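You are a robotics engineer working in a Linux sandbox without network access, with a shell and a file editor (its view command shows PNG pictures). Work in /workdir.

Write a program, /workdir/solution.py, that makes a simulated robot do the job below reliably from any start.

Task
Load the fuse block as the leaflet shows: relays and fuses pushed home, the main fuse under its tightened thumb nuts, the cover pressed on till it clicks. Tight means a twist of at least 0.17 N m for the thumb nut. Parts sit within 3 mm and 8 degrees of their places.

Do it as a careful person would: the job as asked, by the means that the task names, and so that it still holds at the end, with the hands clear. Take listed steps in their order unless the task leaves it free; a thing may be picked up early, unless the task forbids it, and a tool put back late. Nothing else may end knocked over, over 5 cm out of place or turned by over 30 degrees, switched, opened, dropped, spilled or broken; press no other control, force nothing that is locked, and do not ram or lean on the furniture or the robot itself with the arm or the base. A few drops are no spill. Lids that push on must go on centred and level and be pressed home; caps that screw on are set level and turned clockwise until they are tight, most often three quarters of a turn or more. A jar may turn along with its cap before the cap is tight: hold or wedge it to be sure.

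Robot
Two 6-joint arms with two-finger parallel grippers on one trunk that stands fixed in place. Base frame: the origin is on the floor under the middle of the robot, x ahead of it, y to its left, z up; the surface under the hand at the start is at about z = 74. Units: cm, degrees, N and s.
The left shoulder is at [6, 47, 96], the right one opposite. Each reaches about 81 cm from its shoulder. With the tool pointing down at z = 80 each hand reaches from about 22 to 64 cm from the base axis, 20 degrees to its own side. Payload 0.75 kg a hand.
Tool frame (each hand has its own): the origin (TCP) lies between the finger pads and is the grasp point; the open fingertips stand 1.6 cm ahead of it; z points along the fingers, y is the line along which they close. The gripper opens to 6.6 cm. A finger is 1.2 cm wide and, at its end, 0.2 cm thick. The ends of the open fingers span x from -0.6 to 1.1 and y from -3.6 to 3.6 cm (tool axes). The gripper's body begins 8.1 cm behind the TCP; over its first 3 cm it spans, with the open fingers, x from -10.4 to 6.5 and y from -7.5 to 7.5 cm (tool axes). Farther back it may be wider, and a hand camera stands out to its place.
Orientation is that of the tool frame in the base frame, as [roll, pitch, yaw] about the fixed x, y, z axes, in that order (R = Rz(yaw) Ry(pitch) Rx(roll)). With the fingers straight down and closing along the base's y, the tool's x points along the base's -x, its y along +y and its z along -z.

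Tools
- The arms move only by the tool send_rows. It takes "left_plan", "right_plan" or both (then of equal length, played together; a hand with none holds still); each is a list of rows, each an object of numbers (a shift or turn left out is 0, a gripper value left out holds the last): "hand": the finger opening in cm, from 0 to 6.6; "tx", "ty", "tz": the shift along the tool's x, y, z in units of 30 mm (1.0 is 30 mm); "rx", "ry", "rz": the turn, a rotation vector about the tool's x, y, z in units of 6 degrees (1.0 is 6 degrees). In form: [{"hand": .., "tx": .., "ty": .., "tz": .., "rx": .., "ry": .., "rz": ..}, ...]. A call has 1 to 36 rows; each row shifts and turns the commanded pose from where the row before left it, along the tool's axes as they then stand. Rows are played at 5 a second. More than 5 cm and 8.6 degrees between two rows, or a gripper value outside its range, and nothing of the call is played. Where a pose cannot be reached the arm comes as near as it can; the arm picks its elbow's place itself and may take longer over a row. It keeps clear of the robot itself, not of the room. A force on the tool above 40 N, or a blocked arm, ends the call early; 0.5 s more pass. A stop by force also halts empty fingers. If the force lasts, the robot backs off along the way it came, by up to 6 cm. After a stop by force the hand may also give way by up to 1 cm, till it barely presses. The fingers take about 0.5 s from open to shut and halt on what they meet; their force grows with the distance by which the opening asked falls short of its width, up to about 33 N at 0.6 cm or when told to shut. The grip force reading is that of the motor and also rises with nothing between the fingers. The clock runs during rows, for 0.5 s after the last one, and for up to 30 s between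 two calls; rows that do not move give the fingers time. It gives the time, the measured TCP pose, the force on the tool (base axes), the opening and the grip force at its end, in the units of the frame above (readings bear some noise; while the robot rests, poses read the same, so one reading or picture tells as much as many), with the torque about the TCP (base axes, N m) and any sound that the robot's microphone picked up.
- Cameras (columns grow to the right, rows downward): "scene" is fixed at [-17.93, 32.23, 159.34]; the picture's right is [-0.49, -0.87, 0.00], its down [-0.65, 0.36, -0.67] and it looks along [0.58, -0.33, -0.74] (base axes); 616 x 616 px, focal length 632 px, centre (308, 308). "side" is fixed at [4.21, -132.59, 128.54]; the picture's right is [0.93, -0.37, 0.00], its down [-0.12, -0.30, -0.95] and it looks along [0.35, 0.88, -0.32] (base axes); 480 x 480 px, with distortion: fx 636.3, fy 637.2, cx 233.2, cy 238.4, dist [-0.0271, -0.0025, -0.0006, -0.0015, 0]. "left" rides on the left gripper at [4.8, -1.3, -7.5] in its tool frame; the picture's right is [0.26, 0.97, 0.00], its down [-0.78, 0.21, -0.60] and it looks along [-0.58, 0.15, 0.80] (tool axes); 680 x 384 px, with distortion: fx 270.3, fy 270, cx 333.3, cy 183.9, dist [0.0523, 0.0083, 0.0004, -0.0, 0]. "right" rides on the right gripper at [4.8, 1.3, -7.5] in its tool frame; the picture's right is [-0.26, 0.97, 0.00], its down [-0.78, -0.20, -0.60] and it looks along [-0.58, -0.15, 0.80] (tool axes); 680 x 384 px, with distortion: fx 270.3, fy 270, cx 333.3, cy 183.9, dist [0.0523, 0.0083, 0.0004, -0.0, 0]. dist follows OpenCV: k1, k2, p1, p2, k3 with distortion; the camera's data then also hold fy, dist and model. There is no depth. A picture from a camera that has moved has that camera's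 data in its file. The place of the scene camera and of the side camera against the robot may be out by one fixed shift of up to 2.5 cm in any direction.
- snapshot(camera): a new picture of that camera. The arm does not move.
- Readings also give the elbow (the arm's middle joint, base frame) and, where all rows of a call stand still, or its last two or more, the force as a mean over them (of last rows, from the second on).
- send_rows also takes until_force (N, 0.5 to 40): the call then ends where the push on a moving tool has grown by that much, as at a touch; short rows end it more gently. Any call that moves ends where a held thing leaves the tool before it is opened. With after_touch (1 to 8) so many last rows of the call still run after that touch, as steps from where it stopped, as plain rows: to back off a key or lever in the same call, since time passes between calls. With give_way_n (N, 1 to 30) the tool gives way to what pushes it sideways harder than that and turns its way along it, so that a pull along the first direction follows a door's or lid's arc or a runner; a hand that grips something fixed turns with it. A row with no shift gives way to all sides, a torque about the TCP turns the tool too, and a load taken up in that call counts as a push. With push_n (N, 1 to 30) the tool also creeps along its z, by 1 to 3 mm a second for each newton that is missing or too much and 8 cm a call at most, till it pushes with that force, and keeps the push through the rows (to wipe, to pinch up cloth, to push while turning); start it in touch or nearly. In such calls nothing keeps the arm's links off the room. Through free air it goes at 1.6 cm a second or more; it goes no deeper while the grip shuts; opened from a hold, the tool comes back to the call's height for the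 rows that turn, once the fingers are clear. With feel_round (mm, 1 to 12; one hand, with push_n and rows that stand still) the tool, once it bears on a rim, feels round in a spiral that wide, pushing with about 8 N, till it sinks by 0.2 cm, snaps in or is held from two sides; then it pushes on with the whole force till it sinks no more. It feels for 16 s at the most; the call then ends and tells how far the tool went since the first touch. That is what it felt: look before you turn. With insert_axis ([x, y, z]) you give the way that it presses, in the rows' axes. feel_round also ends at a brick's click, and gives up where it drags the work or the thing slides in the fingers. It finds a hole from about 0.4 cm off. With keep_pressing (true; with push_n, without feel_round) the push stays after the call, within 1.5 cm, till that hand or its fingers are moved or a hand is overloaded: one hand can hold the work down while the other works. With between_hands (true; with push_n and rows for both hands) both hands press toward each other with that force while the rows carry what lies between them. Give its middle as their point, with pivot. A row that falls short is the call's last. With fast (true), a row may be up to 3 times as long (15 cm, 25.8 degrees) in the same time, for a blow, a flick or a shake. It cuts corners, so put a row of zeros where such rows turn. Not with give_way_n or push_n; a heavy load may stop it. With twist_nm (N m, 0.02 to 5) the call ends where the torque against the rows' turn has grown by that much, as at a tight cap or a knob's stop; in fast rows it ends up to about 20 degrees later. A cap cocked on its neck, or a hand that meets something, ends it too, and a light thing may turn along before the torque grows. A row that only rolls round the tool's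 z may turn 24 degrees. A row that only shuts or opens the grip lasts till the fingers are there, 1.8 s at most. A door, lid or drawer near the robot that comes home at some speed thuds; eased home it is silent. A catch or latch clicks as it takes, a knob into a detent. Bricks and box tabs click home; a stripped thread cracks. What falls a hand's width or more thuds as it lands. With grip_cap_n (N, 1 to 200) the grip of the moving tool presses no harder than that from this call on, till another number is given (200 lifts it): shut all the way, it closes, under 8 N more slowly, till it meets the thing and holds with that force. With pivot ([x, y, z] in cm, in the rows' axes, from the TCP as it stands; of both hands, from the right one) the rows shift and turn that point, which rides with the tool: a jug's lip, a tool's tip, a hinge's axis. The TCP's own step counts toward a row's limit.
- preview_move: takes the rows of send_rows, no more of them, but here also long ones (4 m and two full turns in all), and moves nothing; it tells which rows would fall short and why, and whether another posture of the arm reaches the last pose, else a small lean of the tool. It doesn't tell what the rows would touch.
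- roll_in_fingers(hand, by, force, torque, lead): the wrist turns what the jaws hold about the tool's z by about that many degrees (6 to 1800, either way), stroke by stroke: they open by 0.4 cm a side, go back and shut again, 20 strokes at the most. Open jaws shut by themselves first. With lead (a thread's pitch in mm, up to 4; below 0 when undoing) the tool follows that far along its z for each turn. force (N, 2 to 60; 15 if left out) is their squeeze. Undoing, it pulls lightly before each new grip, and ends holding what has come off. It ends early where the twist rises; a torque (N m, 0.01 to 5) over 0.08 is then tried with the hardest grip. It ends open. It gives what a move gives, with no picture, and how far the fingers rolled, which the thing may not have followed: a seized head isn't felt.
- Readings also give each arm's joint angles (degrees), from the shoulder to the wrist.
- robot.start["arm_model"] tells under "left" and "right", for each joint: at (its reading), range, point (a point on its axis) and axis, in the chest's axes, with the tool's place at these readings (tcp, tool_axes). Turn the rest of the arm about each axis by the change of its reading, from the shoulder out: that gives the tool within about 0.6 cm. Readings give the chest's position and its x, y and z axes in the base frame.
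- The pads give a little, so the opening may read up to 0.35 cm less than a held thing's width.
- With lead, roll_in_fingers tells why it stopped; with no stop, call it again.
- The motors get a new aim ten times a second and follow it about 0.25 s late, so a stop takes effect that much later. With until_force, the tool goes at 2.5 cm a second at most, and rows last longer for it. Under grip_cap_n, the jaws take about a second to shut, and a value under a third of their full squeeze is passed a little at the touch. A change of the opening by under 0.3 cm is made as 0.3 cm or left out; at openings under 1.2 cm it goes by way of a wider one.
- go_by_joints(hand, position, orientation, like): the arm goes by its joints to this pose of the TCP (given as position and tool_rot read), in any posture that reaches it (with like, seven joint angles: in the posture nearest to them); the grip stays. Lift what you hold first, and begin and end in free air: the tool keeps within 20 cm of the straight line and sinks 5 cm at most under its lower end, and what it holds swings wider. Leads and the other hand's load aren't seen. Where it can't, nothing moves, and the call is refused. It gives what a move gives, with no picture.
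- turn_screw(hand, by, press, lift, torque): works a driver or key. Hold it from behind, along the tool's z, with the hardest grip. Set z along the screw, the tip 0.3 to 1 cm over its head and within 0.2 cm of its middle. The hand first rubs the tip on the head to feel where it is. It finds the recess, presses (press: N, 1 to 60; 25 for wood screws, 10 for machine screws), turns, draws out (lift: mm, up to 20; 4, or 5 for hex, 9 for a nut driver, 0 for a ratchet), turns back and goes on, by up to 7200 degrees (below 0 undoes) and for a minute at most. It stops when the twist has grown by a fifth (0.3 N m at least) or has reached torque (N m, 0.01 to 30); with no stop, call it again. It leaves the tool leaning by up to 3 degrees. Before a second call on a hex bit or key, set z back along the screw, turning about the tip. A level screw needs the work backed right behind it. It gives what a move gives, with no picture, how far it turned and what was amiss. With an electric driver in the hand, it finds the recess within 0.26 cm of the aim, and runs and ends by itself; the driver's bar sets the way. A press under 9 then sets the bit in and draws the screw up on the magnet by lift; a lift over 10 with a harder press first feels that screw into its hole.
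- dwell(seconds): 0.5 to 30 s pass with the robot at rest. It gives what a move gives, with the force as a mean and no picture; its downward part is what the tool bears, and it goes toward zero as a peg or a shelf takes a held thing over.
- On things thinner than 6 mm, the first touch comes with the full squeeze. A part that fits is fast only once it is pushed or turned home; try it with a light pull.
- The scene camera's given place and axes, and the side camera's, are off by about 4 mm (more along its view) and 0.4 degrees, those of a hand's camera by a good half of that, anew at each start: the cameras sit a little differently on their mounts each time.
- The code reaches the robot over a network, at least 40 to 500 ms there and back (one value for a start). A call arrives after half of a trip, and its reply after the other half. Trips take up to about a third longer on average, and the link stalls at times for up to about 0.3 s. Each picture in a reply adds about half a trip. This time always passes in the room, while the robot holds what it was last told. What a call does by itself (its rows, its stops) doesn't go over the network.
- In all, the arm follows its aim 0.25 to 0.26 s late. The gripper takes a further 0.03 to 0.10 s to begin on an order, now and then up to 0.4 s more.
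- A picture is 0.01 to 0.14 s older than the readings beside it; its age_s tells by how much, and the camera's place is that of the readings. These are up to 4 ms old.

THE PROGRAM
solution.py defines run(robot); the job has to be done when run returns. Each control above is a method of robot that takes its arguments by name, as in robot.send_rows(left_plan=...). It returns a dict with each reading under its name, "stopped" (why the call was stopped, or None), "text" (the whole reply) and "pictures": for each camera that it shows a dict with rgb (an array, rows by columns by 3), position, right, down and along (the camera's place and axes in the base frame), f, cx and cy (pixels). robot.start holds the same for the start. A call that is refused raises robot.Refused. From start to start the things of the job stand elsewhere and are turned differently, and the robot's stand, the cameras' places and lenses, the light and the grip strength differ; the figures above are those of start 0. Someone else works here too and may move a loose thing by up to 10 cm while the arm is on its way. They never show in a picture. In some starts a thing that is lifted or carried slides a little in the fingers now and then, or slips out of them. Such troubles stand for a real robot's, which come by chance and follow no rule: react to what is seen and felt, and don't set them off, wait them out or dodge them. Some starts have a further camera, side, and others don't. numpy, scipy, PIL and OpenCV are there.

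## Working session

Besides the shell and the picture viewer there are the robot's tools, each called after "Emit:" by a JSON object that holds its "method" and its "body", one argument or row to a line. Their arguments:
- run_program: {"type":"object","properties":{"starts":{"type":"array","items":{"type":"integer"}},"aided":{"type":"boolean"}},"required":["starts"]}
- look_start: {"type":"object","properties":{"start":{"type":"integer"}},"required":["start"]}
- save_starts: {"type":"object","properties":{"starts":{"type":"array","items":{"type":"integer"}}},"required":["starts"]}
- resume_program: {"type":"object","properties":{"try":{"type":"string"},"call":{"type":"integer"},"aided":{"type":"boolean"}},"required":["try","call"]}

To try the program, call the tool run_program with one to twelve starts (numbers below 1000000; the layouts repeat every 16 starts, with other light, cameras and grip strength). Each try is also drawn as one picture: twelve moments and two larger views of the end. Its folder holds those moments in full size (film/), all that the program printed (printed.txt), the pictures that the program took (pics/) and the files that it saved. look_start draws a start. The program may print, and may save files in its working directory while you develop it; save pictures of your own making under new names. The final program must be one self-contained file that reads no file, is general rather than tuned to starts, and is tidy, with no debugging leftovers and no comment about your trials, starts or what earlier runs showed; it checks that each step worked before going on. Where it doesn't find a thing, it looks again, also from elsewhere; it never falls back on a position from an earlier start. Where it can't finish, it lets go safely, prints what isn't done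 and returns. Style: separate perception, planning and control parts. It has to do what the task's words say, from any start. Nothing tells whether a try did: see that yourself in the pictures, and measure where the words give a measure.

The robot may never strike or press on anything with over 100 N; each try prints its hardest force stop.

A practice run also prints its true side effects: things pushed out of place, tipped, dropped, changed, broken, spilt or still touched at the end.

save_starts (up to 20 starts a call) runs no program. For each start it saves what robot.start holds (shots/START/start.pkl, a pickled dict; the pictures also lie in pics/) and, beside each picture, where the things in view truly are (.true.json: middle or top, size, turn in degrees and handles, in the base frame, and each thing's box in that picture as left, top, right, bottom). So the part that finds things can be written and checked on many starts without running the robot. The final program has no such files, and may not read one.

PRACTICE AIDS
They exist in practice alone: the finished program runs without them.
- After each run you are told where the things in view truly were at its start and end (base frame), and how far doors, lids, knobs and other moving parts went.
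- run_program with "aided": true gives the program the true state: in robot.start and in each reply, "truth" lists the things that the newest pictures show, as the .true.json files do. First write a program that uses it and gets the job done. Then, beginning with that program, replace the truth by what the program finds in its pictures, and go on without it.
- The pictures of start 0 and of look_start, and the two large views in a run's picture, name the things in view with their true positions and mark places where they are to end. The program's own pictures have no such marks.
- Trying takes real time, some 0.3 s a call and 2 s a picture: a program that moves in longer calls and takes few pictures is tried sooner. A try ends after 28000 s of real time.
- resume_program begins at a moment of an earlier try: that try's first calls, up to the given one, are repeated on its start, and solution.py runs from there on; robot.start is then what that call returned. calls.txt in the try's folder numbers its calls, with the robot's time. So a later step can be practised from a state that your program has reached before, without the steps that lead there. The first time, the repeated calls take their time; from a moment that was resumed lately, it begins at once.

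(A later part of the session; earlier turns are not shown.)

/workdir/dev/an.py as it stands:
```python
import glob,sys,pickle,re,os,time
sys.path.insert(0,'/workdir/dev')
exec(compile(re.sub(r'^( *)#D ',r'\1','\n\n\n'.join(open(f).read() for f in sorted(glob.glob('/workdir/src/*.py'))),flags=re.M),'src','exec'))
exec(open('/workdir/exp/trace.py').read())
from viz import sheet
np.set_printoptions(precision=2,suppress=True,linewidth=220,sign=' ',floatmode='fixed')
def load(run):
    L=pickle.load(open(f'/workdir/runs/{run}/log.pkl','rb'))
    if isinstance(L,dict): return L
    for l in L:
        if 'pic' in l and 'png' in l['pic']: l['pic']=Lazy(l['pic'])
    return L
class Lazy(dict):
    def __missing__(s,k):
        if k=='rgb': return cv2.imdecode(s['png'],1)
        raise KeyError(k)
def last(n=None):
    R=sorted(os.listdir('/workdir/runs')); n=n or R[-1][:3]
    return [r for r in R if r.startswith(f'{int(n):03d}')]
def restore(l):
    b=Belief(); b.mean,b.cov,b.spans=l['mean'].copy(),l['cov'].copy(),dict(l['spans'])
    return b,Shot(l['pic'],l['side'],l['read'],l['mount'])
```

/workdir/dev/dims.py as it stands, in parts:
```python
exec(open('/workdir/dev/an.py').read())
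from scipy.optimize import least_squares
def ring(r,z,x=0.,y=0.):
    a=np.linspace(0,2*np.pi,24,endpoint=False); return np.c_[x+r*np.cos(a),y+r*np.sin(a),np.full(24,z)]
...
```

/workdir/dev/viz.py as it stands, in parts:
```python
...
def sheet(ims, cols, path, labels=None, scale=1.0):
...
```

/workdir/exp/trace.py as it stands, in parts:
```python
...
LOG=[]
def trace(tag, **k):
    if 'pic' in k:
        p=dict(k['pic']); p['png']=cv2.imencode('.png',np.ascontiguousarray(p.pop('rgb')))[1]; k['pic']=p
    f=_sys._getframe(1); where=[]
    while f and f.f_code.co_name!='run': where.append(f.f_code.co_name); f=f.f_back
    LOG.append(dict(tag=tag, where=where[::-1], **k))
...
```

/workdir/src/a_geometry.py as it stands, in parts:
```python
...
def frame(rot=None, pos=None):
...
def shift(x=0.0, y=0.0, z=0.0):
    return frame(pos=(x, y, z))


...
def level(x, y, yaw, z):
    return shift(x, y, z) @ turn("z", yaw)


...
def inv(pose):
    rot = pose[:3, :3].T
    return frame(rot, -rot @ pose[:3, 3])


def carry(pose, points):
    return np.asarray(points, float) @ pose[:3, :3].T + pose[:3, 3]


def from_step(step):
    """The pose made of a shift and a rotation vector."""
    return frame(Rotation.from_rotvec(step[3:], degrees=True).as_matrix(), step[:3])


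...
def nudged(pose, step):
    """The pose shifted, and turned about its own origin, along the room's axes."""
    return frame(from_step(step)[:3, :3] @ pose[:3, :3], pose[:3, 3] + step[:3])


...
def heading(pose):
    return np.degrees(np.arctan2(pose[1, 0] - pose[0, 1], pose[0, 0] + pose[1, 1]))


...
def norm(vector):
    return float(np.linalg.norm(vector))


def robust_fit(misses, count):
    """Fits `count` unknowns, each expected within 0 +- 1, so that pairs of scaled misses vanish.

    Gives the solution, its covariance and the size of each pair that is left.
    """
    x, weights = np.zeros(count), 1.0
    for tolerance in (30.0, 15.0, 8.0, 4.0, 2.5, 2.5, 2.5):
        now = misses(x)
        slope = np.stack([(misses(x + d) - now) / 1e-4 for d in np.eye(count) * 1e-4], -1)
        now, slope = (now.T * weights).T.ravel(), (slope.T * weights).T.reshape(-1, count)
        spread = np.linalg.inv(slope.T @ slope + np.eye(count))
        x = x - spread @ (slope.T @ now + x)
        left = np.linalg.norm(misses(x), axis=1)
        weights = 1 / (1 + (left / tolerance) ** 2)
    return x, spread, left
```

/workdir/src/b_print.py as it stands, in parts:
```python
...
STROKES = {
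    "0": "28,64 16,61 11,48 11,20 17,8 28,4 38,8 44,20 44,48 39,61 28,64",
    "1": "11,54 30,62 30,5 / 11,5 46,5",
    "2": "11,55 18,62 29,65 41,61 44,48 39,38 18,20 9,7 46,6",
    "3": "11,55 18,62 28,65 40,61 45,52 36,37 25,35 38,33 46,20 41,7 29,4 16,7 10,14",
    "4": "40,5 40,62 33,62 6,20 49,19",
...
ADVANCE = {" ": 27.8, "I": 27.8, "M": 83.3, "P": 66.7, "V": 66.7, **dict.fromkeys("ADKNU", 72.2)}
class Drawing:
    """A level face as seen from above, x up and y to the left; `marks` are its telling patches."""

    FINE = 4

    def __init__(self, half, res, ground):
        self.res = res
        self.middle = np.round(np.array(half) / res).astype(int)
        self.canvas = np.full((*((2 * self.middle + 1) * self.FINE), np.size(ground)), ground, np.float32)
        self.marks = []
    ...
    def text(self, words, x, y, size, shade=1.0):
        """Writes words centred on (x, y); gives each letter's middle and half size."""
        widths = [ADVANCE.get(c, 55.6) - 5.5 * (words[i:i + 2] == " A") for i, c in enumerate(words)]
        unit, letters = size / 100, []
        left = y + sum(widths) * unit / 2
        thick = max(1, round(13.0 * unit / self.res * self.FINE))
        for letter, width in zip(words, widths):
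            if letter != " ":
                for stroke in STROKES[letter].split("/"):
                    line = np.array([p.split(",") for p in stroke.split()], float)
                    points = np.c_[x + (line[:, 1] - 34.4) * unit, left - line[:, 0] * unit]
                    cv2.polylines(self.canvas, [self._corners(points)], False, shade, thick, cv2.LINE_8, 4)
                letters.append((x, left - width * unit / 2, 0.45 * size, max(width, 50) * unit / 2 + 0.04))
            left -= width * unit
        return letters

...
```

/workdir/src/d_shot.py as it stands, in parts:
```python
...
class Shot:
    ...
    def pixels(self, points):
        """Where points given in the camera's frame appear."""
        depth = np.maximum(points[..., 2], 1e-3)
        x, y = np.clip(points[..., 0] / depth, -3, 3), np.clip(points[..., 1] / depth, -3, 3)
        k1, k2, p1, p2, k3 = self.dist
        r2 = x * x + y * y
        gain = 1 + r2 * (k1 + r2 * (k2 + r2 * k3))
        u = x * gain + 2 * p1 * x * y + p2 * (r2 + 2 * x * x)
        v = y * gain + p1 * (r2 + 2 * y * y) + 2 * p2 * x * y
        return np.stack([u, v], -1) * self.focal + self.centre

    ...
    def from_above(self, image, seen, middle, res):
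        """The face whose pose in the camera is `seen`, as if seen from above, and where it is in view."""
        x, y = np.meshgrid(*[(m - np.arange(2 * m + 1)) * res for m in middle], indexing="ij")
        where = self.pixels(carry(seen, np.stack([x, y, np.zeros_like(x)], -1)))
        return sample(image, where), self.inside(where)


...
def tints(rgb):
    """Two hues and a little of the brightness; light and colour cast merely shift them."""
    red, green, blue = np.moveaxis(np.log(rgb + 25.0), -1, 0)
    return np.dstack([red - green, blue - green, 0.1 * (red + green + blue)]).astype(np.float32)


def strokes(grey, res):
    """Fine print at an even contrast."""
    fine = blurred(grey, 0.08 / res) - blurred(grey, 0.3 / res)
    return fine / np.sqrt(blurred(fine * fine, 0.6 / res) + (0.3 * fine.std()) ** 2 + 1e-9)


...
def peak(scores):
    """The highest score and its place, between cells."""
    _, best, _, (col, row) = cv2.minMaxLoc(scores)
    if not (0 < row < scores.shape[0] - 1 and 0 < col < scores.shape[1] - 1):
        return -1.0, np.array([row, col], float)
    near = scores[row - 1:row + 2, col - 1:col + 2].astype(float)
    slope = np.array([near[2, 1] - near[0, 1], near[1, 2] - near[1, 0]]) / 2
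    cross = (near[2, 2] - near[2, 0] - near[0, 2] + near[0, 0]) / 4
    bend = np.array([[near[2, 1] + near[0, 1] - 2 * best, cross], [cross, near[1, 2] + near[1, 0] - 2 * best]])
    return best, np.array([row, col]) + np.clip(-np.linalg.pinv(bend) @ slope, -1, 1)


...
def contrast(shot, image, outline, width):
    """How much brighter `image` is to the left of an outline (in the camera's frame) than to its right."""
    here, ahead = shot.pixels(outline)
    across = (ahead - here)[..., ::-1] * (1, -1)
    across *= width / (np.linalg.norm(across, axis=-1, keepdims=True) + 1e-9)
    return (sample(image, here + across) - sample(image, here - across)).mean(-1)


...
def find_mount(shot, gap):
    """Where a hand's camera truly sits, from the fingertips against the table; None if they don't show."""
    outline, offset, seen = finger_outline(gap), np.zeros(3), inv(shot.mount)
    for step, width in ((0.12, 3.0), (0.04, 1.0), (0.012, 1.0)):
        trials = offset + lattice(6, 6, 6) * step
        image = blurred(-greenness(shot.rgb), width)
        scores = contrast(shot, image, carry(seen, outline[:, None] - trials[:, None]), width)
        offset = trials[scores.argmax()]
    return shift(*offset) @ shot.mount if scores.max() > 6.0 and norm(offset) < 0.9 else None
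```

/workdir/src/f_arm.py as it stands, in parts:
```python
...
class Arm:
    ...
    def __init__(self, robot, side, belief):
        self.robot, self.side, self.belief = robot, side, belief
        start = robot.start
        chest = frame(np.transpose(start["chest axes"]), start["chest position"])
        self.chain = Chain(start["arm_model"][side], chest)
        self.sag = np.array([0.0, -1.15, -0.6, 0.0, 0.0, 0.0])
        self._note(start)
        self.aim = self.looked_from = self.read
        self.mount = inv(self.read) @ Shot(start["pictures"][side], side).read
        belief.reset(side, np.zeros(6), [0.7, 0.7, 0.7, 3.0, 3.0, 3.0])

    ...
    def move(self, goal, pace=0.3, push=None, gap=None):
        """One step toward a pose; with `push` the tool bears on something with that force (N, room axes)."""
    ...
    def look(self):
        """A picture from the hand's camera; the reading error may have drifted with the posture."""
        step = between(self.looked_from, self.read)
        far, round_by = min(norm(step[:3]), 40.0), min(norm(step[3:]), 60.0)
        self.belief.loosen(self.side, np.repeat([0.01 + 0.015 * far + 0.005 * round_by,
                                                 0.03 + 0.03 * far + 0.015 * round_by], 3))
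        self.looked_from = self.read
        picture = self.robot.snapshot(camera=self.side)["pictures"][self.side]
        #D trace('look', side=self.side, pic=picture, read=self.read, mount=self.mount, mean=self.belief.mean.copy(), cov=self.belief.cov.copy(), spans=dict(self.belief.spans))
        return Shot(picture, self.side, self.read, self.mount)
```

View /tmp/a.png

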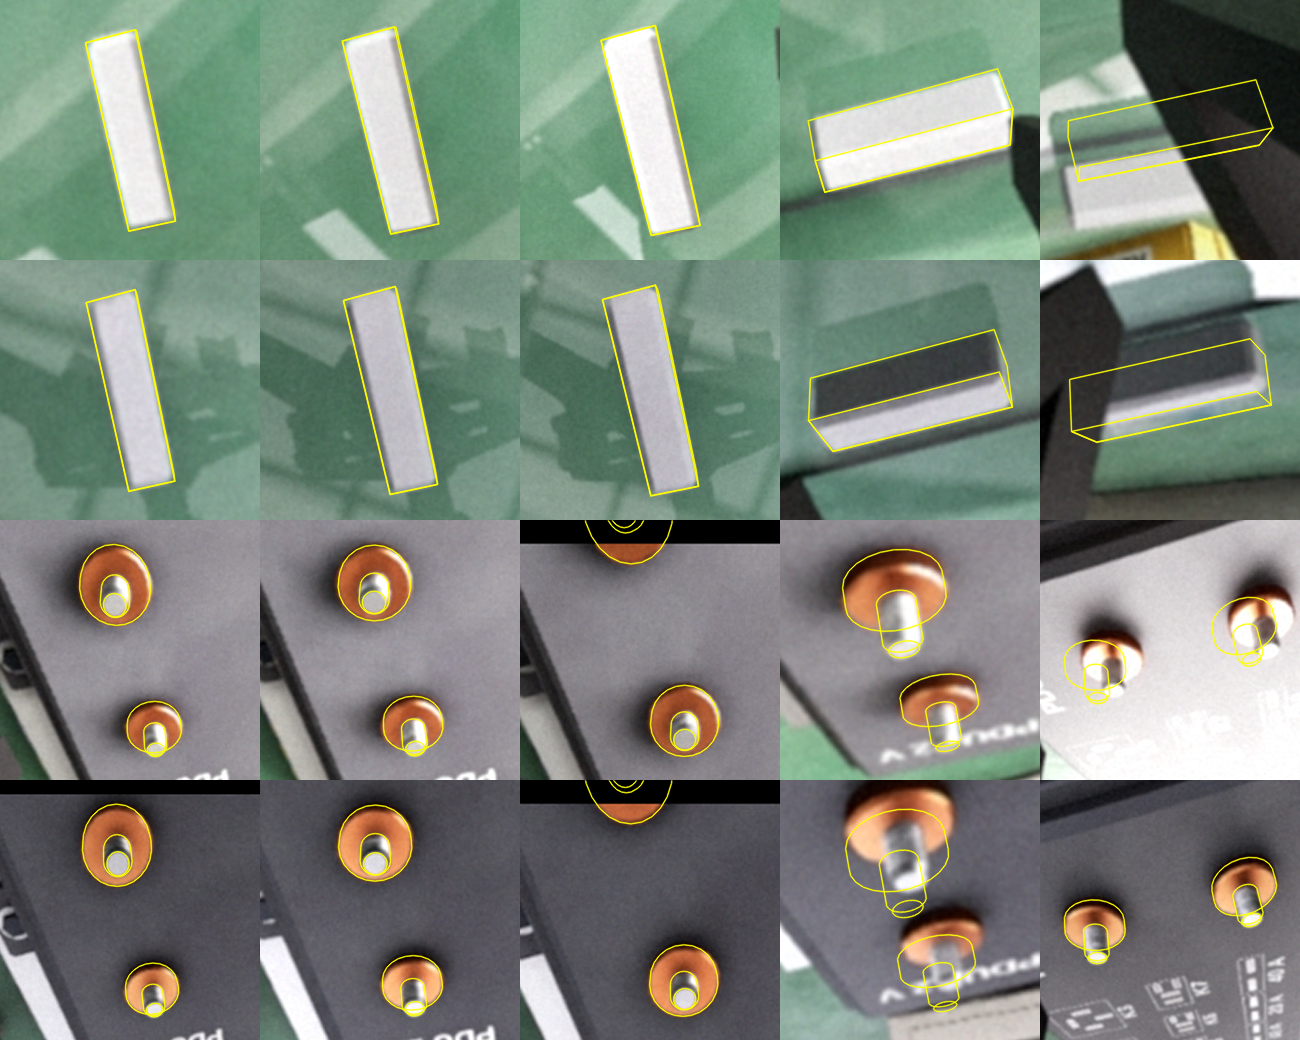

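```bash
cd /workdir && mkdir -p old/src1 && cp src/*.py old/src1/ && python3 - <<'EOF'
import re
strokes=re.search(r'# Centre lines.*?ADVANCE = .*?\n',open('src/b_print.py').read(),re.S).group(0)
open('/tmp/strokes.txt','w').write(strokes)
g=open('src/a_geometry.py').read()
g=g.replace('''def robust_fit(''','''def ring(radius, *heights, x=0.0):
    angles = np.linspace(0, 2 * np.pi, 24, endpoint=False)
    return np.array([(x + radius * np.cos(a), radius * np.sin(a), z) for z in heights for a in angles])


def cuboid(half_x, half_y, *heights):
    return np.array([(a * half_x, b * half_y, z) for z in heights for a, b in ((1, 1), (1, -1), (-1, -1), (-1, 1))])


def along(corners, count):
    """Evenly spaced points round a closed line, and the same points moved on a little."""
    closed = np.vstack([corners, corners[0]])
    run = np.r_[0.0, np.linalg.norm(np.diff(closed, axis=0), axis=1).cumsum()]
    at = (np.arange(count) + [[0.5], [0.51]]) / count * run[-1]
    return np.stack([np.interp(at, run, column) for column in closed.T], -1)


def lattice(*counts):
    """Whole-numbered points from -count to count along each axis."""
    return np.stack(np.meshgrid(*[np.arange(-c, c + 1) for c in counts]), -1).reshape(-1, len(counts))


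def robust_fit(''')
open('src/a_geometry.py','w').write(g)
EOF
rm src/b_print.py src/d_shot.py src/e_belief.py
cat > src/b_shot.py <<'EOF'
# ======================================================================================
# Perception: pictures, and the faces that are looked for in them
# ======================================================================================

# Mixes of red, green and blue that bring out one colour.
RED, PURPLE, PALE, BRIGHT = np.array([(1, -1, 0), (0, -1, 1), (1, -2, 1), (0.5, 0, 0.5)], np.float32)


class Shot:
    """A picture from a hand's camera, which sits at `mount` on a tool whose pose reads `read`."""

    def __init__(self, picture, side, read, mount):
        self.rgb = np.array(picture["rgb"], np.float32)
        self.grey = cv2.cvtColor(self.rgb, cv2.COLOR_RGB2GRAY)
        self.focal = np.array([picture["f"], picture.get("fy", picture["f"])], float)
        self.centre = np.array([picture["cx"], picture["cy"]], float)
        self.dist = np.array(picture.get("dist", np.zeros(5)), float)
        self.side, self.read, self.mount = side, read, mount
        self.clear = np.pad(np.ones(np.subtract(self.grey.shape, 4), np.float32), 2)

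    def hide(self, points):
        """Leaves out what lies behind a convex body, given by points in the camera's frame."""
        cv2.fillConvexPoly(self.clear, cv2.convexHull(np.round(self.pixels(points)).astype(np.int32)), 0.0)

    def pixels(self, points):
        """Where points given in the camera's frame appear."""
        depth = np.maximum(points[..., 2], 1e-3)
        x, y = np.clip(points[..., 0] / depth, -3, 3), np.clip(points[..., 1] / depth, -3, 3)
        k1, k2, p1, p2, k3 = self.dist
        r2 = x * x + y * y
        gain = 1 + r2 * (k1 + r2 * (k2 + r2 * k3))
        u = x * gain + 2 * p1 * x * y + p2 * (r2 + 2 * x * x)
        v = y * gain + p1 * (r2 + 2 * y * y) + 2 * p2 * x * y
        return np.stack([u, v], -1) * self.focal + self.centre

    def shows(self, pixels):
        return sample(self.clear, np.reshape(pixels, (-1, *np.shape(pixels)[-2:]) if np.ndim(pixels) > 1 else (1, 1, 2))
                      ).reshape(np.shape(pixels)[:-1]) > 0.5

    def grain(self, points):
        """The length that a pixel covers at points given in the camera's frame."""
        return np.linalg.norm(points, axis=-1) / self.focal[0]

    def from_above(self, image, seen, middle, res):
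        """The face whose pose in the camera is `seen`, as if seen from above, and where it is in view."""
        x, y = np.meshgrid(*[(m - np.arange(2 * m + 1)) * res for m in middle], indexing="ij")
        where = self.pixels(carry(seen, np.stack([x, y, np.zeros_like(x)], -1)))
        return sample(image, where), self.shows(where)

    def normals(self, line):
        """The pixels of a line's points (see `along`) and the directions to its left in the picture."""
        here, ahead = self.pixels(line)
        across = (ahead - here)[..., ::-1] * (1, -1)
        return here, across / (np.linalg.norm(across, axis=-1, keepdims=True) + 1e-9)


def sample(image, pixels):
    where = np.array(pixels, np.float32, ndmin=3)
    values = cv2.remap(image, where[..., 0], where[..., 1], cv2.INTER_LINEAR, borderMode=cv2.BORDER_REPLICATE)
    return values.reshape(np.shape(pixels)[:-1] + image.shape[2:])


def blurred(image, sigma):
    return cv2.GaussianBlur(image, (0, 0), sigma)


def tints(rgb):
    """Two hues and a little of the brightness; light and colour cast merely shift them."""
    red, green, blue = np.moveaxis(np.log(rgb + 25.0), -1, 0)
    return np.dstack([red - green, blue - green, 0.1 * (red + green + blue)]).astype(np.float32)


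def strokes(grey, res):
    """Fine print at an even contrast."""
    fine = blurred(grey, 0.08 / res) - blurred(grey, 0.3 / res)
    return fine / np.sqrt(blurred(fine * fine, 0.6 / res) + (0.3 * fine.std()) ** 2 + 1e-9)


def greenness(rgb):
    return np.clip(rgb @ PALE / -2, 0, 40)


def peak(scores):
    """The highest score and its place, between cells."""
    _, best, _, (col, row) = cv2.minMaxLoc(scores)
    if not (0 < row < scores.shape[0] - 1 and 0 < col < scores.shape[1] - 1):
        return -1.0, np.array([row, col], float)
    near = scores[row - 1:row + 2, col - 1:col + 2].astype(float)
    slope = np.array([near[2, 1] - near[0, 1], near[1, 2] - near[1, 0]]) / 2
    cross = (near[2, 2] - near[2, 0] - near[0, 2] + near[0, 0]) / 4
    bend = np.array([[near[2, 1] + near[0, 1] - 2 * best, cross], [cross, near[1, 2] + near[1, 0] - 2 * best]])
    return best, np.array([row, col]) + np.clip(-np.linalg.pinv(bend) @ slope, -1, 1)


@@STROKES@@

class Drawing:
    """A level face as seen from above, x up and y to the left; `marks` are its telling patches."""

    FINE = 4

    def __init__(self, half, res, ground):
        self.res = res
        self.middle = np.round(np.array(half) / res).astype(int)
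        self.canvas = np.full((*((2 * self.middle + 1) * self.FINE), np.size(ground)), ground, np.float32)
        self.marks = []
        self._blurred = {}

    def __len__(self):
        return len(self.marks)

    def _corners(self, points):
        cells = (self.middle - np.array(points)[:, :2] / self.res + 0.5) * self.FINE - 0.5
        return np.round(cells[:, ::-1] * 16).astype(np.int32)

    def blot(self, points, shade):
        cv2.fillConvexPoly(self.canvas, cv2.convexHull(self._corners(points)), shade, cv2.LINE_8, 4)

    def box(self, x, y, half_x, half_y, shade):
        trim = 0.5 * self.res / self.FINE
        self.blot(cuboid(half_x - trim, half_y - trim, 0) + (x, y, 0), shade)

    def text(self, words, x, y, size, shade=1.0):
        """Writes words centred on (x, y); gives each letter's middle and half size."""
        widths = [ADVANCE.get(c, 55.6) - 5.5 * (words[i:i + 2] == " A") for i, c in enumerate(words)]
        unit, letters = size / 100, []
        left = y + sum(widths) * unit / 2
        thick = max(1, round(13.0 * unit / self.res * self.FINE))
        for letter, width in zip(words, widths):
            if letter != " ":
                for stroke in STROKES[letter].split("/"):
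                    line = np.array([p.split(",") for p in stroke.split()], float)
                    points = np.c_[x + (line[:, 1] - 34.4) * unit, left - line[:, 0] * unit]
                    cv2.polylines(self.canvas, [self._corners(points)], False, shade, thick, cv2.LINE_8, 4)
                letters.append((x, left - width * unit / 2, 0.45 * size, max(width, 50) * unit / 2 + 0.04))
            left -= width * unit
        return letters

    def picture(self, blur=0.0):
        key = round(max(blur / self.res, 0.5) * 2) / 2
        if key not in self._blurred:
            small = cv2.resize(self.canvas, None, fx=1 / self.FINE, fy=1 / self.FINE, interpolation=cv2.INTER_AREA)
            self._blurred[key] = blurred(small, key)
        return self._blurred[key]

    def search(self, shot, guesses, reach):
        """Where the whole drawing fits best within `reach` of each guess: (score, pose in the camera), best first."""
        res, pad, found = self.res, int(reach / self.res) + 1, []
        coloured = self.canvas.shape[2] == 3
        image, prepare = (shot.rgb, tints) if coloured else (shot.grey, lambda grey: strokes(grey, res))
        image = blurred(image, max(0.5, 0.4 * res / shot.grain(guesses[0][:3, 3])))
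        pattern = prepare(self.picture())
        for guess in guesses:
            view, valid = shot.from_above(image, guess, self.middle + pad, res)
            if valid.any():
                view = prepare(view)
                view[~valid] = np.median(view[valid], axis=0)
                view[::2] += 0.06  # a ripple, so that faint likenesses score low
                score, place = peak(cv2.matchTemplate(view, pattern, cv2.TM_CCOEFF_NORMED))
                found.append((score, guess @ shift(*(pad - place) * res)))
        return sorted(found, key=lambda entry: -entry[0])

    def clues(self, shot, seen, reach):
        """Finds the marks within `reach` of where `seen` puts them: (point, pixel, weight matrix) each."""
        res, pad, found = self.res, int(np.ceil(reach / self.res)) + 1, []
        for x, y, half_x, half_y in self.marks:
            cell, size = np.round(np.array([(x, y), (half_x, half_y)]) / res).astype(int)
            point = np.r_[cell * res, 0.0]
            centre, (r0, c0), (r1, c1) = carry(seen, point), self.middle - cell - size, self.middle - cell + size + 1
            if centre[2] < 1.0 or not shot.shows(shot.pixels(centre)):
                continue
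            window, valid = shot.from_above(shot.grey, seen @ shift(*point), size + pad, res)
            pattern = self.picture(0.9 * shot.grain(centre))[r0:r1, c0:c1]
            score, place = peak(cv2.matchTemplate(window, pattern, cv2.TM_CCOEFF_NORMED))
            row, col = np.round(place).astype(int)
            if score > (0.6 if reach > 0.2 else 0.68) and valid[row:row + 2 * size[0], col:col + 2 * size[1]].all():
                found.append((point, shot.pixels(carry(seen, point + np.r_[(pad - place) * res, 0.0])), np.eye(2)))
        return found


class Solid:
    """Convex bodies, as (mix of colours, corners), each showing more of its mix than what is round it."""

    COUNT = 24

    def __init__(self, *bodies):
        self.bodies = bodies

    def __len__(self):
        return self.COUNT * len(self.bodies)

    def clues(self, shot, seen, reach):
        """Finds the outlines within `reach` of where `seen` puts them: (point, pixel, weight matrix) each."""
        far, found = 1.5 + reach / shot.grain(seen[:3, 3]), []
        steps = np.arange(-far, far, 0.25)
        for mix, corners in self.bodies:
            hull = cv2.convexHull(shot.pixels(carry(seen, corners)).astype(np.float32), returnPoints=False)
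            line = along(corners[hull.ravel()], self.COUNT)
            here, out = shot.normals(carry(seen, line))
            profiles = sample(blurred(shot.rgb @ mix, 0.8), here[:, None] + steps[:, None] * out[:, None])
            for point, pixel, way, fall in zip(line[0], here, out, profiles[:, :-4] - profiles[:, 4:]):
                best = fall.argmax()
                pixel = pixel + steps[best + 2] * way
                if 0 < best < len(fall) - 1 and fall[best] > 3.0 and shot.shows(pixel):
                    found.append((point, pixel, 0.4 * np.outer(way, way)))
        return found


def gather(shot, seen, faces, reach):
    """Looks for (pose, face, play) entries of a thing at `seen`; gives the scaled misses as a function of its pose."""
    found = [(carry(pose, point), pixel, weight, play) for pose, face, play in faces
             for point, pixel, weight in face.clues(shot, seen @ pose, reach)]
    if not found:
        return None
    points, pixels, weights, play = map(np.array, zip(*found))
    weights /= np.hypot(0.3, (play + 0.1 * reach) / shot.grain(carry(seen, points)))[:, None, None]
    return lambda pose: np.einsum("nij,nj->ni", weights, shot.pixels(carry(pose, points)) - pixels)


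def find_piece(shot, kind, start, slack):
    """The pose in the camera of a piece near `start`, free to shift and turn by about `slack`; None if not there."""
    seen = start
    for face, reach in kind.passes:
        misses = gather(shot, seen, [(np.eye(4), face, 0.0)], reach)
        if misses is None:
            return None
        step, _, left = robust_fit(lambda x: misses(start @ from_step(x * slack)), 6)
        seen = start @ from_step(step * slack)
    #D trace('piece', name=kind.name, good=int((left < 2.5).sum()), of=len(face), step=step * slack)
    return seen if (left < 2.5).sum() >= 0.4 * len(face) else None


# The corners of the finger on the tool's +y side, from its pad: at the tip and farther back.
FINGER = np.array([(0.93, 0.38, 1.6), (0.93, 0.0, 1.6), (0.0, 0.0, 1.6),
                   (1.48, 1.43, -1.0), (1.48, 0.26, -1.0), (-0.93, 0.26, -1.0),
                   (2.3, 4.0, -5.0), (2.3, 0.66, -5.0), (-2.4, 0.66, -5.0)])


def fingers(gap):
    return [(FINGER + (0, gap / 2, 0)) * (1, side, 1) for side in (1, -1)]


def find_mount(shot, gap):
    """Where a hand's camera truly sits, from the fingertips against the table; None if they don't show."""
    one, other = fingers(gap)
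    lines = [pair for a, b in ((3, 0), (1, 2), (2, 5)) for pair in ((one[a], one[b]), (other[b], other[a]))]
    parts = np.linspace(0.1, 0.9, 12)[:, None] + [[[0.0]], [[0.01]]]
    outline, offset = np.hstack([a + (b - a) * parts for a, b in lines]), np.zeros(3)
    for step, width in ((0.12, 3.0), (0.04, 1.0), (0.012, 1.0)):
        trials, image = offset + lattice(6, 6, 6) * step, blurred(greenness(shot.rgb), width)
        here, left = shot.normals(carry(inv(shot.mount), outline[:, None] - trials[:, None]))
        scores = (sample(image, here - width * left) - sample(image, here + width * left)).mean(-1)
        offset = trials[scores.argmax()]
    return shift(*offset) @ shot.mount if scores.max() > 6.0 and norm(offset) < 0.9 else None
EOF
python3 - <<'EOF'
s=open('/workdir/src/b_shot.py').read()
s=s.replace('@@STROKES@@',open('/tmp/strokes.txt').read())
a=s.index('        return sample(self.clear, np.reshape'); b=s.index('    def grain')
s=s[:a]+'        return sample(self.clear, pixels) > 0.5\n\n'+s[b:]
open('/workdir/src/b_shot.py','w').write(s)
EOF
cat > src/c_kit.py <<'EOF'
# ======================================================================================
# Perception: what the pieces look like and where the leaflet puts them
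# ======================================================================================

TABLE_Z, TRAY_Z, BLOCK_Z = 74.0, 75.78, 78.5
TABLE_GREEN = (95, 150, 115)


@dataclass(frozen=True)
class Shape:
    """A plug-in part's housing, with its hole in the tray and its outline and slots on the block."""

    half: tuple
    body: float
    blades: float
    type_size: float
    hole: tuple
    outline: tuple
    slots: tuple


LARGE = Shape((1.4, 1.4), 2.5, 1.1, 0.64, (1.22, 0.95), (1.5, 1.5),
              ((0.81, 0, 0.138, 0.412), (0, 0.84, 0.412, 0.138), (0, -0.84, 0.412, 0.138), (-0.83, 0, 0.412, 0.138)))
SMALL = Shape((0.78, 1.15), 2.6, 1.1, 0.46, (0.53, 1.07), (0.868, 1.25),
              ((0, 0.7, 0.412, 0.138), (0, 0, 0.412, 0.138), (0.45, -0.745, 0.138, 0.345), (-0.45, -0.745, 0.138, 0.345)))
BLADE = Shape((0.45, 1.46), 2.2, 1.25, 0.868, (0.13, 1.3), (0.54, 1.555),
              ((0, 0.82, 0.138, 0.5), (0, -0.82, 0.138, 0.5)))


@dataclass(frozen=True, eq=False)
class Kind:
    """A sort of piece. Its frame lies in the middle of its top."""

    name: str
    width: float     # across the grip
    height: float    # as it stands on the table
    period: float    # the turn after which it is the same; 0 if it is round
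    passes: tuple    # (face, reach) to look for, from rough to fine
    blots: tuple     # (corners, colour) as seen from afar
    shape: Shape = None


def plug_in(name, shape, colour, lines, ink):
    """A relay or a blade fuse, its label upright from -x."""
    label, letters = (Drawing((1.5, 1.5), res, 0.8 - 0.5 * ink) for res in (0.03, 0.02))
    for row, words in enumerate(lines):
        x, y = 0.01 + 0.696 * ((len(lines) - 1) / 2 - row), 0.04 * shape.type_size - 0.005 * (len(lines) - 1)
        label.text(words, x, y, shape.type_size, ink)
        letters.marks += letters.text(words, x, y, shape.type_size, ink)
    reach = np.abs(letters.marks)
    label.marks = [(0.0, 0.0, *(reach[:, :2] + reach[:, 2:]).max(0) + (0.0, 0.08))]
    return Kind(name, 2 * shape.half[0], shape.body + shape.blades, 360, ((label, 0.6), (letters, 0.12), (letters, 0.05)),
                ((cuboid(*shape.half, 0), colour),), shape)


def outlined(name, width, height, period, *bodies):
    """A piece known by its outlines, as (mix of colours, corners, colour)."""
    solid = Solid(*[body[:2] for body in bodies])
    return Kind(name, width, height, period, tuple((solid, reach) for reach in (0.5, 0.25, 0.12, 0.06)),
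                tuple(body[1:] for body in bodies))


WHITE = plug_in("white relay", LARGE, (235, 235, 235), ("12V", "70A"), 0.0)
BLACK = plug_in("black relay", LARGE, (55, 55, 58), ("12V", "40A"), 1.0)
BLUE = plug_in("blue relay", SMALL, (50, 100, 215), ("12V 20A",), 1.0)
BROWN = plug_in("brown relay", SMALL, (130, 80, 55), ("12V 30A",), 1.0)
AMPS = {amps: plug_in(f"{amps} A fuse", BLADE, colour, (str(amps),), ink) for amps, colour, ink in (
    (20, (220, 205, 70), 0.0), (30, (60, 160, 80), 1.0), (40, (230, 145, 55), 0.0),
    (50, (205, 50, 50), 1.0), (60, (50, 95, 205), 1.0))}
MAIN_FUSE = outlined("main fuse", 1.9, 1.4, 180,
                     (PALE, cuboid(3.555, 0.95, -1.12), (200, 200, 200)),
                     (PURPLE, cuboid(1.21, 0.96, 0.0), (135, 70, 185)),
                     *[(-PALE, ring(0.415, -1.12, x=x), TABLE_GREEN) for x in (2.55, -2.55)])
NUT = outlined("thumb nut", 2.5, 1.45, 0,
               (RED, ring(1.27, 0.0, -1.44), (220, 60, 55)), (RED, ring(1.27, 0.0), (220, 60, 55)),
               (-RED, ring(0.39, 0.0), (50, 20, 20)))
COVER = outlined("cover", 1.4, 6.4, 180,
                 (PALE, cuboid(0.71, 2.8, 0.0, -1.6), (215, 215, 215)), (BRIGHT, cuboid(0.68, 2.78, 0.0), (215, 215, 215)))
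COVER_HALF = (8.5, 11.5)


@dataclass(frozen=True)
class Place:
    """Where on the tray or the block a piece belongs: its top when home, and its way there once it has entered."""

    name: str
    kind: Kind
    x: float
    y: float
    z: float
    travel: float

    @property
    def top(self):
        return shift(self.x, self.y, self.z)


def slot(name, kind, x, y):
    return Place(name, kind, x, y, kind.shape.body, kind.shape.blades)


HOLES = [slot(kind.name, kind, x, 11.0 - 5.5 * column)
         for x, row in ((5.45, (WHITE, BLACK, BLACK, BLUE, BLUE)),
                        (-0.35, (AMPS[50], AMPS[60], AMPS[60], BROWN, BROWN)),
                        (-5.15, (AMPS[20], AMPS[20], AMPS[30], AMPS[30], AMPS[40])))
         for column, kind in enumerate(row)]
RELAY_SOCKETS = ([slot(f"K{k + 1}", kind, 5.41, 8.31 - 4.61 * k) for k, kind in enumerate((BLACK, WHITE, BLACK))]
                 + [slot(f"K{k + 4}", kind, 1.0, 8.6 - 3.4 * k) for k, kind in enumerate((BLUE, BROWN, BROWN, BLUE))])
FUSE_SOCKETS = [slot(f"{amps} A", AMPS[amps], x, 8.6 - 3.4 * k)
                for x, row in ((-2.8, (30, 60, 20, 40)), (-6.0, (20, 50, 30, 60))) for k, amps in enumerate(row)]
MAIN_SEAT = Place("MAIN", MAIN_FUSE, -0.17, -7.7, 1.85, 1.1)
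STUDS = [Place(name, NUT, x, -7.7, 2.18, 0.82) for name, x in (("far stud", 2.38), ("near stud", -2.72))]
LEDGE = Place("block", COVER, 0.0, 0.0, 5.2, 1.2)


def block_print(res):
    face = Drawing((7.8, 10.6), res, 0.3)
    for socket in RELAY_SOCKETS + FUSE_SOCKETS:
        x, y, (half_x, half_y) = socket.x, socket.y, socket.kind.shape.outline
        face.box(x, y, half_x + 0.022, half_y + 0.022, 1.0)
        face.box(x, y, half_x - 0.022, half_y - 0.022, 0.3)
        for dx, dy, slot_x, slot_y in socket.kind.shape.slots:
            face.box(x + dx, y + dy, slot_x + 0.035, slot_y + 0.035, 1.0)
            face.box(x + dx, y + dy, slot_x - 0.04, slot_y - 0.04, 0.0)
            face.marks.append((x + dx, y + dy, slot_x + 0.2, slot_y + 0.2))
        face.marks += face.text(socket.name, x - half_x - 0.553, y + 0.015, 1.02)
    face.marks += face.text("PDU 12 V", 5.813, -7.712, 1.14) + face.text("MAIN 125 A", -5.792, -7.67, 0.92)
    return face


def hole_print(shape):
    face = Drawing((1.8, 1.8), 0.04, 0.9)
    face.box(0.0, 0.0, *shape.hole, 0.0)
    face.marks = [(0.0, 0.0, shape.hole[0] + 0.35, shape.hole[1] + 0.35)]
    return face


def tray_sketch(filled):
    """The tray's colours, with a rim of table round it."""
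    face = Drawing((9.5, 15.0), 0.25, TABLE_GREEN)
    face.box(0.42, 0.0, 7.5, 13.25, (210, 210, 210))
    for hole in HOLES:
        shape, colour = hole.kind.shape, hole.kind.blots[0][1]
        half = np.maximum(shape.half, 0.7) if hole in filled else shape.hole
        face.box(hole.x, hole.y, *half, colour if hole in filled else (30, 30, 30))
    return face


def piece_sketch(kind):
    """A piece's colours, with a rim of table round it."""
    face = Drawing(np.abs(kind.blots[0][0][:, :2]).max(0) + 0.8, 0.15, TABLE_GREEN)
    for corners, colour in kind.blots:
        face.blot(corners, colour)
    return face
EOF
cat > src/d_things.py <<'EOF'
# ======================================================================================
# Perception: where things stand
# ======================================================================================


class Belief:
    """A Gaussian estimate of the arms' reading errors and of where the things stand."""

    def __init__(self):
        self.mean, self.cov, self.spans = np.zeros(0), np.zeros((0, 0)), {}

    def __getitem__(self, name):
        return self.mean[self.spans[name]]

    def reset(self, name, value, sigma):
        if name not in self.spans:
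            self.spans[name] = len(self.mean) + np.arange(len(value))
            self.mean, self.cov = np.pad(self.mean, (0, len(value))), np.pad(self.cov, (0, len(value)))
        span = self.spans[name]
        self.mean[span], self.cov[span], self.cov[:, span] = value, 0.0, 0.0
        self.loosen(name, sigma)

    def loosen(self, name, sigma):
        self.cov[self.spans[name], self.spans[name]] += np.square(sigma)

    def fit(self, names, misses):
        """The named values that best explain the misses, what is left of these, and a way to adopt them."""
        span = np.concatenate([self.spans[name] for name in names])
        root = np.linalg.cholesky(self.cov[np.ix_(span, span)])
        step, spread, left = robust_fit(lambda x: misses(self.mean[span] + root @ x), len(span))

        def adopt():
            gain = self.cov[:, span] @ np.linalg.inv(root).T
            self.mean += gain @ step
            self.cov += gain @ (spread - np.eye(len(span))) @ gain.T

        return self.mean[span] + root @ step, left, adopt

    def camera(self, shot):
        return nudged(shot.read, self[shot.side]) @ shot.mount


class Thing:
    """Something that stands level at a known height."""

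    def __init__(self, belief, name, height):
        self.belief, self.name, self.height = belief, name, height

    @property
    def pose(self):
        return level(*self.belief[self.name], self.height)

    def seen(self, shot):
        """Its expected pose in a picture's camera."""
        return inv(self.belief.camera(shot)) @ self.pose

    def expect(self, pose):
        self.belief.reset(self.name, [*pose[:2, 3], heading(pose)], [1.5, 1.5, 4.0])

    def faces(self, reach):
        """What there is to see: (pose on the thing, face, how far it may be off)."""
        raise NotImplementedError

    def follow(self, shot, seen, reaches, enough):
        """Closes in on the faces from a guess, and adopts the result if enough clues agree."""
        def seen_with(values):
            return inv(nudged(shot.read, values[:6]) @ shot.mount) @ level(*values[6:], self.height)

        for reach in reaches:
            misses = gather(shot, seen, self.faces(reach), reach)
            if misses is None:
                return False
            values, left, adopt = self.belief.fit((shot.side, self.name), lambda v: misses(seen_with(v)))
            seen = seen_with(values)
        #D trace('follow', name=self.name, n=len(left), good=int((left < 2.5).sum()), enough=enough, left=np.median(left), seen=seen)
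        if (left < 2.5).sum() < enough:
            return False
        adopt()
        return True


class Block(Thing):
    def __init__(self, belief):
        super().__init__(belief, "block", BLOCK_Z)
        self.print, self.coarse = block_print(0.04), block_print(0.1)
        self.filled = []

    def faces(self, reach):
        return [(np.eye(4), self.print, 0.0)] + [(place.top, place.kind.passes[0][0], 0.07) for place in self.filled]

    def track(self, shot):
        """Refines the estimate from a picture in which the block is about where it was expected."""
        return self.follow(shot, self.seen(shot), (0.4, 0.12), 9)

    def _candidates(self, shot, pose, reach, swing):
        seen = inv(self.belief.camera(shot)) @ pose
        guesses = [seen @ level(0, 0, yaw, lift) for yaw in range(-swing, swing + 1, 3) for lift in (-0.8, 0.0, 0.8)]
        return [guess for _, guess in self.coarse.search(shot, guesses, reach)[:4]]

    def regain(self, shot):
        """Finds the block again after a long move."""
        guesses = self._candidates(shot, self.pose, 2.0, 3) + [self.seen(shot)]
        return any(self.follow(shot, guess, (0.5, 0.25, 0.12), 14) for guess in guesses)

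    def find(self, shot, middle, reach):
        for guess in self._candidates(shot, shift(*middle, BLOCK_Z), reach, 15):
            self.expect(self.belief.camera(shot) @ guess)
            if self.follow(shot, guess, (0.5, 0.25, 0.12), 25):
                return True
        return False


class Tray(Thing):
    def __init__(self, belief):
        super().__init__(belief, "tray", TRAY_Z)
        self.filled = list(HOLES)
        self.holes = {shape: hole_print(shape) for shape in (LARGE, SMALL, BLADE)}

    def faces(self, reach):
        return [(hole.top, hole.kind.passes[0][0], 0.04) if hole in self.filled else
                (shift(hole.x, hole.y), self.holes[hole.kind.shape], 0.03) for hole in HOLES]

    def track(self, shot):
        return self.follow(shot, self.seen(shot), (0.4, 0.12), 2)

    def find(self, shot, middle, reach):
        camera = self.belief.camera(shot)
        guesses = [inv(camera) @ level(*middle, yaw, TRAY_Z + 0.8) for yaw in range(-80, 81, 4)]
        for score, guess in tray_sketch(self.filled).search(shot, guesses, reach)[:3]:
            #D trace('guess', name=self.name, score=score, pose=camera @ guess)
            self.expect(camera @ guess)
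            if self.follow(shot, self.seen(shot), (1.3, 0.5, 0.15), 4):
                return True
        return False


class Loose(Thing):
    """A piece that stands on the table."""

    def __init__(self, belief, kind):
        super().__init__(belief, kind.name, TABLE_Z + kind.height)
        self.kind, self.sketch = kind, piece_sketch(kind)

    def faces(self, reach):
        return [(np.eye(4), next(face for face, within in self.kind.passes if within <= reach), 0.0)]

    def track(self, shot):
        reaches = [reach for _, reach in self.kind.passes]
        return self.follow(shot, self.seen(shot), reaches, 0.5 * len(self.kind.passes[-1][0]))

    def find(self, shot, middle, reach):
        camera, period = self.belief.camera(shot), self.kind.period
        guesses = [inv(camera) @ level(*middle, yaw, self.height) for yaw in np.arange(-period / 2, period / 2 + 1, 10)]
        for score, guess in self.sketch.search(shot, guesses, reach)[:5]:
            #D trace('guess', name=self.name, score=score, pose=camera @ guess)
            self.expect(camera @ guess)
            if score > 0.45 and self.track(shot):
                return True
        return False
EOF
python3 - <<'EOF'
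s=open('/workdir/src/f_arm.py').read()
s=s.replace('''        self.mount = inv(self.read) @ Shot(start["pictures"][side], side).read
''','''        picture = start["pictures"][side]
        axes = Rotation.from_matrix(np.column_stack([picture["right"], picture["down"], picture["along"]]))
        self.mount = inv(self.read) @ frame(axes.as_matrix(), picture["position"])
''')
s=s.replace('''        return Shot(picture, self.side, self.read, self.mount)''','''        shot = Shot(picture, self.side, self.read, self.mount)
        for finger in fingers(self.gap):
            shot.hide(carry(inv(self.mount), finger))
        return shot''').replace("trace('look', side=self.side,","trace('look', gap=self.gap, side=self.side,")
open('/workdir/src/f_arm.py','w').write(s)
s=open('/workdir/dev/an.py').read()
s=s[:s.index('    return b,Shot(')]+'''    shot=Shot(l['pic'],l['side'],l['read'],l['mount'])
    for f in fingers(l.get('gap',6.6)): shot.hide(carry(inv(l['mount']),f))
    return b,shot
def looks(run,pat): return [l for l in load(run) if l['tag']=='look' and re.fullmatch(pat,l.get('what') or '/'.join(l['where'][:-1]))]
'''
open('/workdir/dev/an.py','w').write(s)
EOF
cat > dev/t1.py <<'EOF'
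exec(open('/workdir/dev/an.py').read())
def rep(): 
    r=[(l['tag'],round(l['score'],2)) if l['tag']=='guess' else (l['good'],l['n']) for l in LOG if l['tag'] in('guess','follow')]; LOG.clear(); return r
for st in (0,2,5,12):
    for l in looks(f'012_start{st}','survey.*'):
        for kind in (MAIN_FUSE,NUT,COVER):
            b,s=restore(l); t=time.time(); T=Loose(b,kind); ok=T.find(s,s.read[:2,3]+(0,4),22); print(st,l['what'],kind.name,ok,b[kind.name] if ok else '',rep(),round(time.time()-t,1))
ims=[]
for l in looks('012_start0','survey')+looks('011_start0','go/plug/look')[:1]:
    l.setdefault('gap',6.6 if l['side']=='right' else 2.67); b,s=restore(l); im=s.rgb.copy(); im[s.clear<.5]+=(60,0,0); ims.append(np.clip(im,0,255).astype(np.uint8))
sheet(ims,2,'/tmp/a.png')
for st in (0,1,3,10):
    ls=looks(f'011_start{st}','go/survey'); b,s=restore(ls[0]); print(find_mount(s,6.6)[:3,3],ls[1]['mount'][:3,3],end=' ')
    b,s=restore(ls[1]); t=time.time(); print(Block(b).find(s,(45,0),12),b['block'],rep(),round(time.time()-t,1),end=' ')
    b,s=restore(ls[2]); t=time.time(); print(Tray(b).find(s,(44,28),15),b['tray'],rep(),round(time.time()-t,1))
EOF
python3 dev/t1.py
```

```text
0 survey main fuse True [ 53.40 -21.97 -19.95] [('guess', 0.86), (86, 86)] 0.6
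0 survey thumb nut True [ 44.51 -27.43   0.49] [('guess', 0.95), (72, 72)] 0.1
0 survey cover True [ 48.71 -45.96 -29.69] [('guess', 0.75), (47, 47)] 0.6
0 survey2 main fuse False  [('guess', 0.63), (37, 37), ('guess', 0.57), (35, 35), ('guess', 0.56), (37, 37), ('guess', 0.48), (11, 11), ('guess', 0.48), (10, 10)] 0.7
0 survey2 thumb nut False  [('guess', 0.48), (21, 21)] 0.1
0 survey2 cover True [ 48.79 -45.29 -29.98] [('guess', 0.91), (48, 48)] 0.5
2 survey main fuse True [ 55.69 -21.37 -19.85] [('guess', 0.86), (91, 91)] 0.6
2 survey thumb nut True [ 29.61 -20.72   3.31] [('guess', 0.91), (69, 69)] 0.1
2 survey cover False  [('guess', 0.71), (18, 18), ('guess', 0.68), (17, 17), ('guess', 0.63), (14, 14), ('guess', 0.62), (23, 23), ('guess', 0.57), (22, 22)] 0.7
2 survey2 main fuse False  [('guess', 0.63), (20, 20), ('guess', 0.59), (21, 21), ('guess', 0.53), (18, 18), ('guess', 0.51), (7, 7), ('guess', 0.5), (8, 8)] 0.7
2 survey2 thumb nut False  [('guess', 0.52), (15, 15)] 0.1
2 survey2 cover True [ 53.84 -44.50 -18.05] [('guess', 0.87), (44, 44)] 0.5
5 survey main fuse False  [('guess', 0.77), (17, 17), ('guess', 0.76), (16, 16), ('guess', 0.75), (40, 40), ('guess', 0.75), (37, 37), ('guess', 0.74), (40, 40)] 0.7
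5 survey thumb nut True [ 41.25 -29.60  -2.69] [('guess', 0.97), (72, 72)] 0.1
5 survey cover True [ 51.77 -45.53 -11.55] [('guess', 0.75), (38, 38)] 0.6
5 survey2 main fuse False  [('guess', 0.62), (24, 24), ('guess', 0.57), (25, 25), ('guess', 0.54), (23, 23), ('guess', 0.54), (23, 23), ('guess', 0.48), (9, 9)] 0.8
5 survey2 thumb nut False  [('guess', 0.52), (24, 24)] 0.1
5 survey2 cover True [ 51.89 -45.26 -12.38] [('guess', 0.87), (46, 46)] 0.6
12 survey main fuse True [ 41.18 -21.08  -3.43] [('guess', 0.85), (80, 80)] 0.6
12 survey thumb nut True [ 53.40 -21.54   1.49] [('guess', 0.93), (65, 65)] 0.1
12 survey cover True [ 50.79 -46.54  30.22] [('guess', 0.8), (47, 47)] 0.6
12 survey2 main fuse False  [('guess', 0.61), (21, 21), ('guess', 0.56), (17, 17), ('guess', 0.55), (18, 18), ('guess', 0.47), (16, 16), ('guess', 0.47), (22, 22)] 0.8
12 survey2 thumb nut False  [('guess', 0.47), (24, 24)] 0.1
12 survey2 cover True [ 50.56 -47.01  31.01] [('guess', 0.87), (39, 39)] 0.6
[ 4.93 -1.01 -7.65] [ 4.93 -1.01 -7.65] True [47.49 -3.97 -3.03] [(79, 79)] 0.7 True [41.12 28.96 -1.03] [('guess', 0.78), (14, 14)] 0.4
[ 5.09 -1.17 -7.92] [ 5.09 -1.17 -7.92] True [47.69 -4.05 -2.25] [(66, 66)] 0.6 True [46.94 31.38 -8.01] [('guess', 0.85), (14, 14)] 0.4
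[ 5.39 -1.12 -7.82] [ 5.39 -1.12 -7.82] True [48.03 -3.93  2.50] [(67, 67)] 0.6 True [ 34.17  25.45   1.25] [('guess', 0.78), (12, 12)] 0.4
[ 4.82 -1.47 -7.29] [ 4.82 -1.47 -7.28] True [48.04 -3.80  0.70] [(75, 75)] 0.6 True [ 42.50  27.48   4.25] [('guess', 0.8), (14, 14)] 0.5
```

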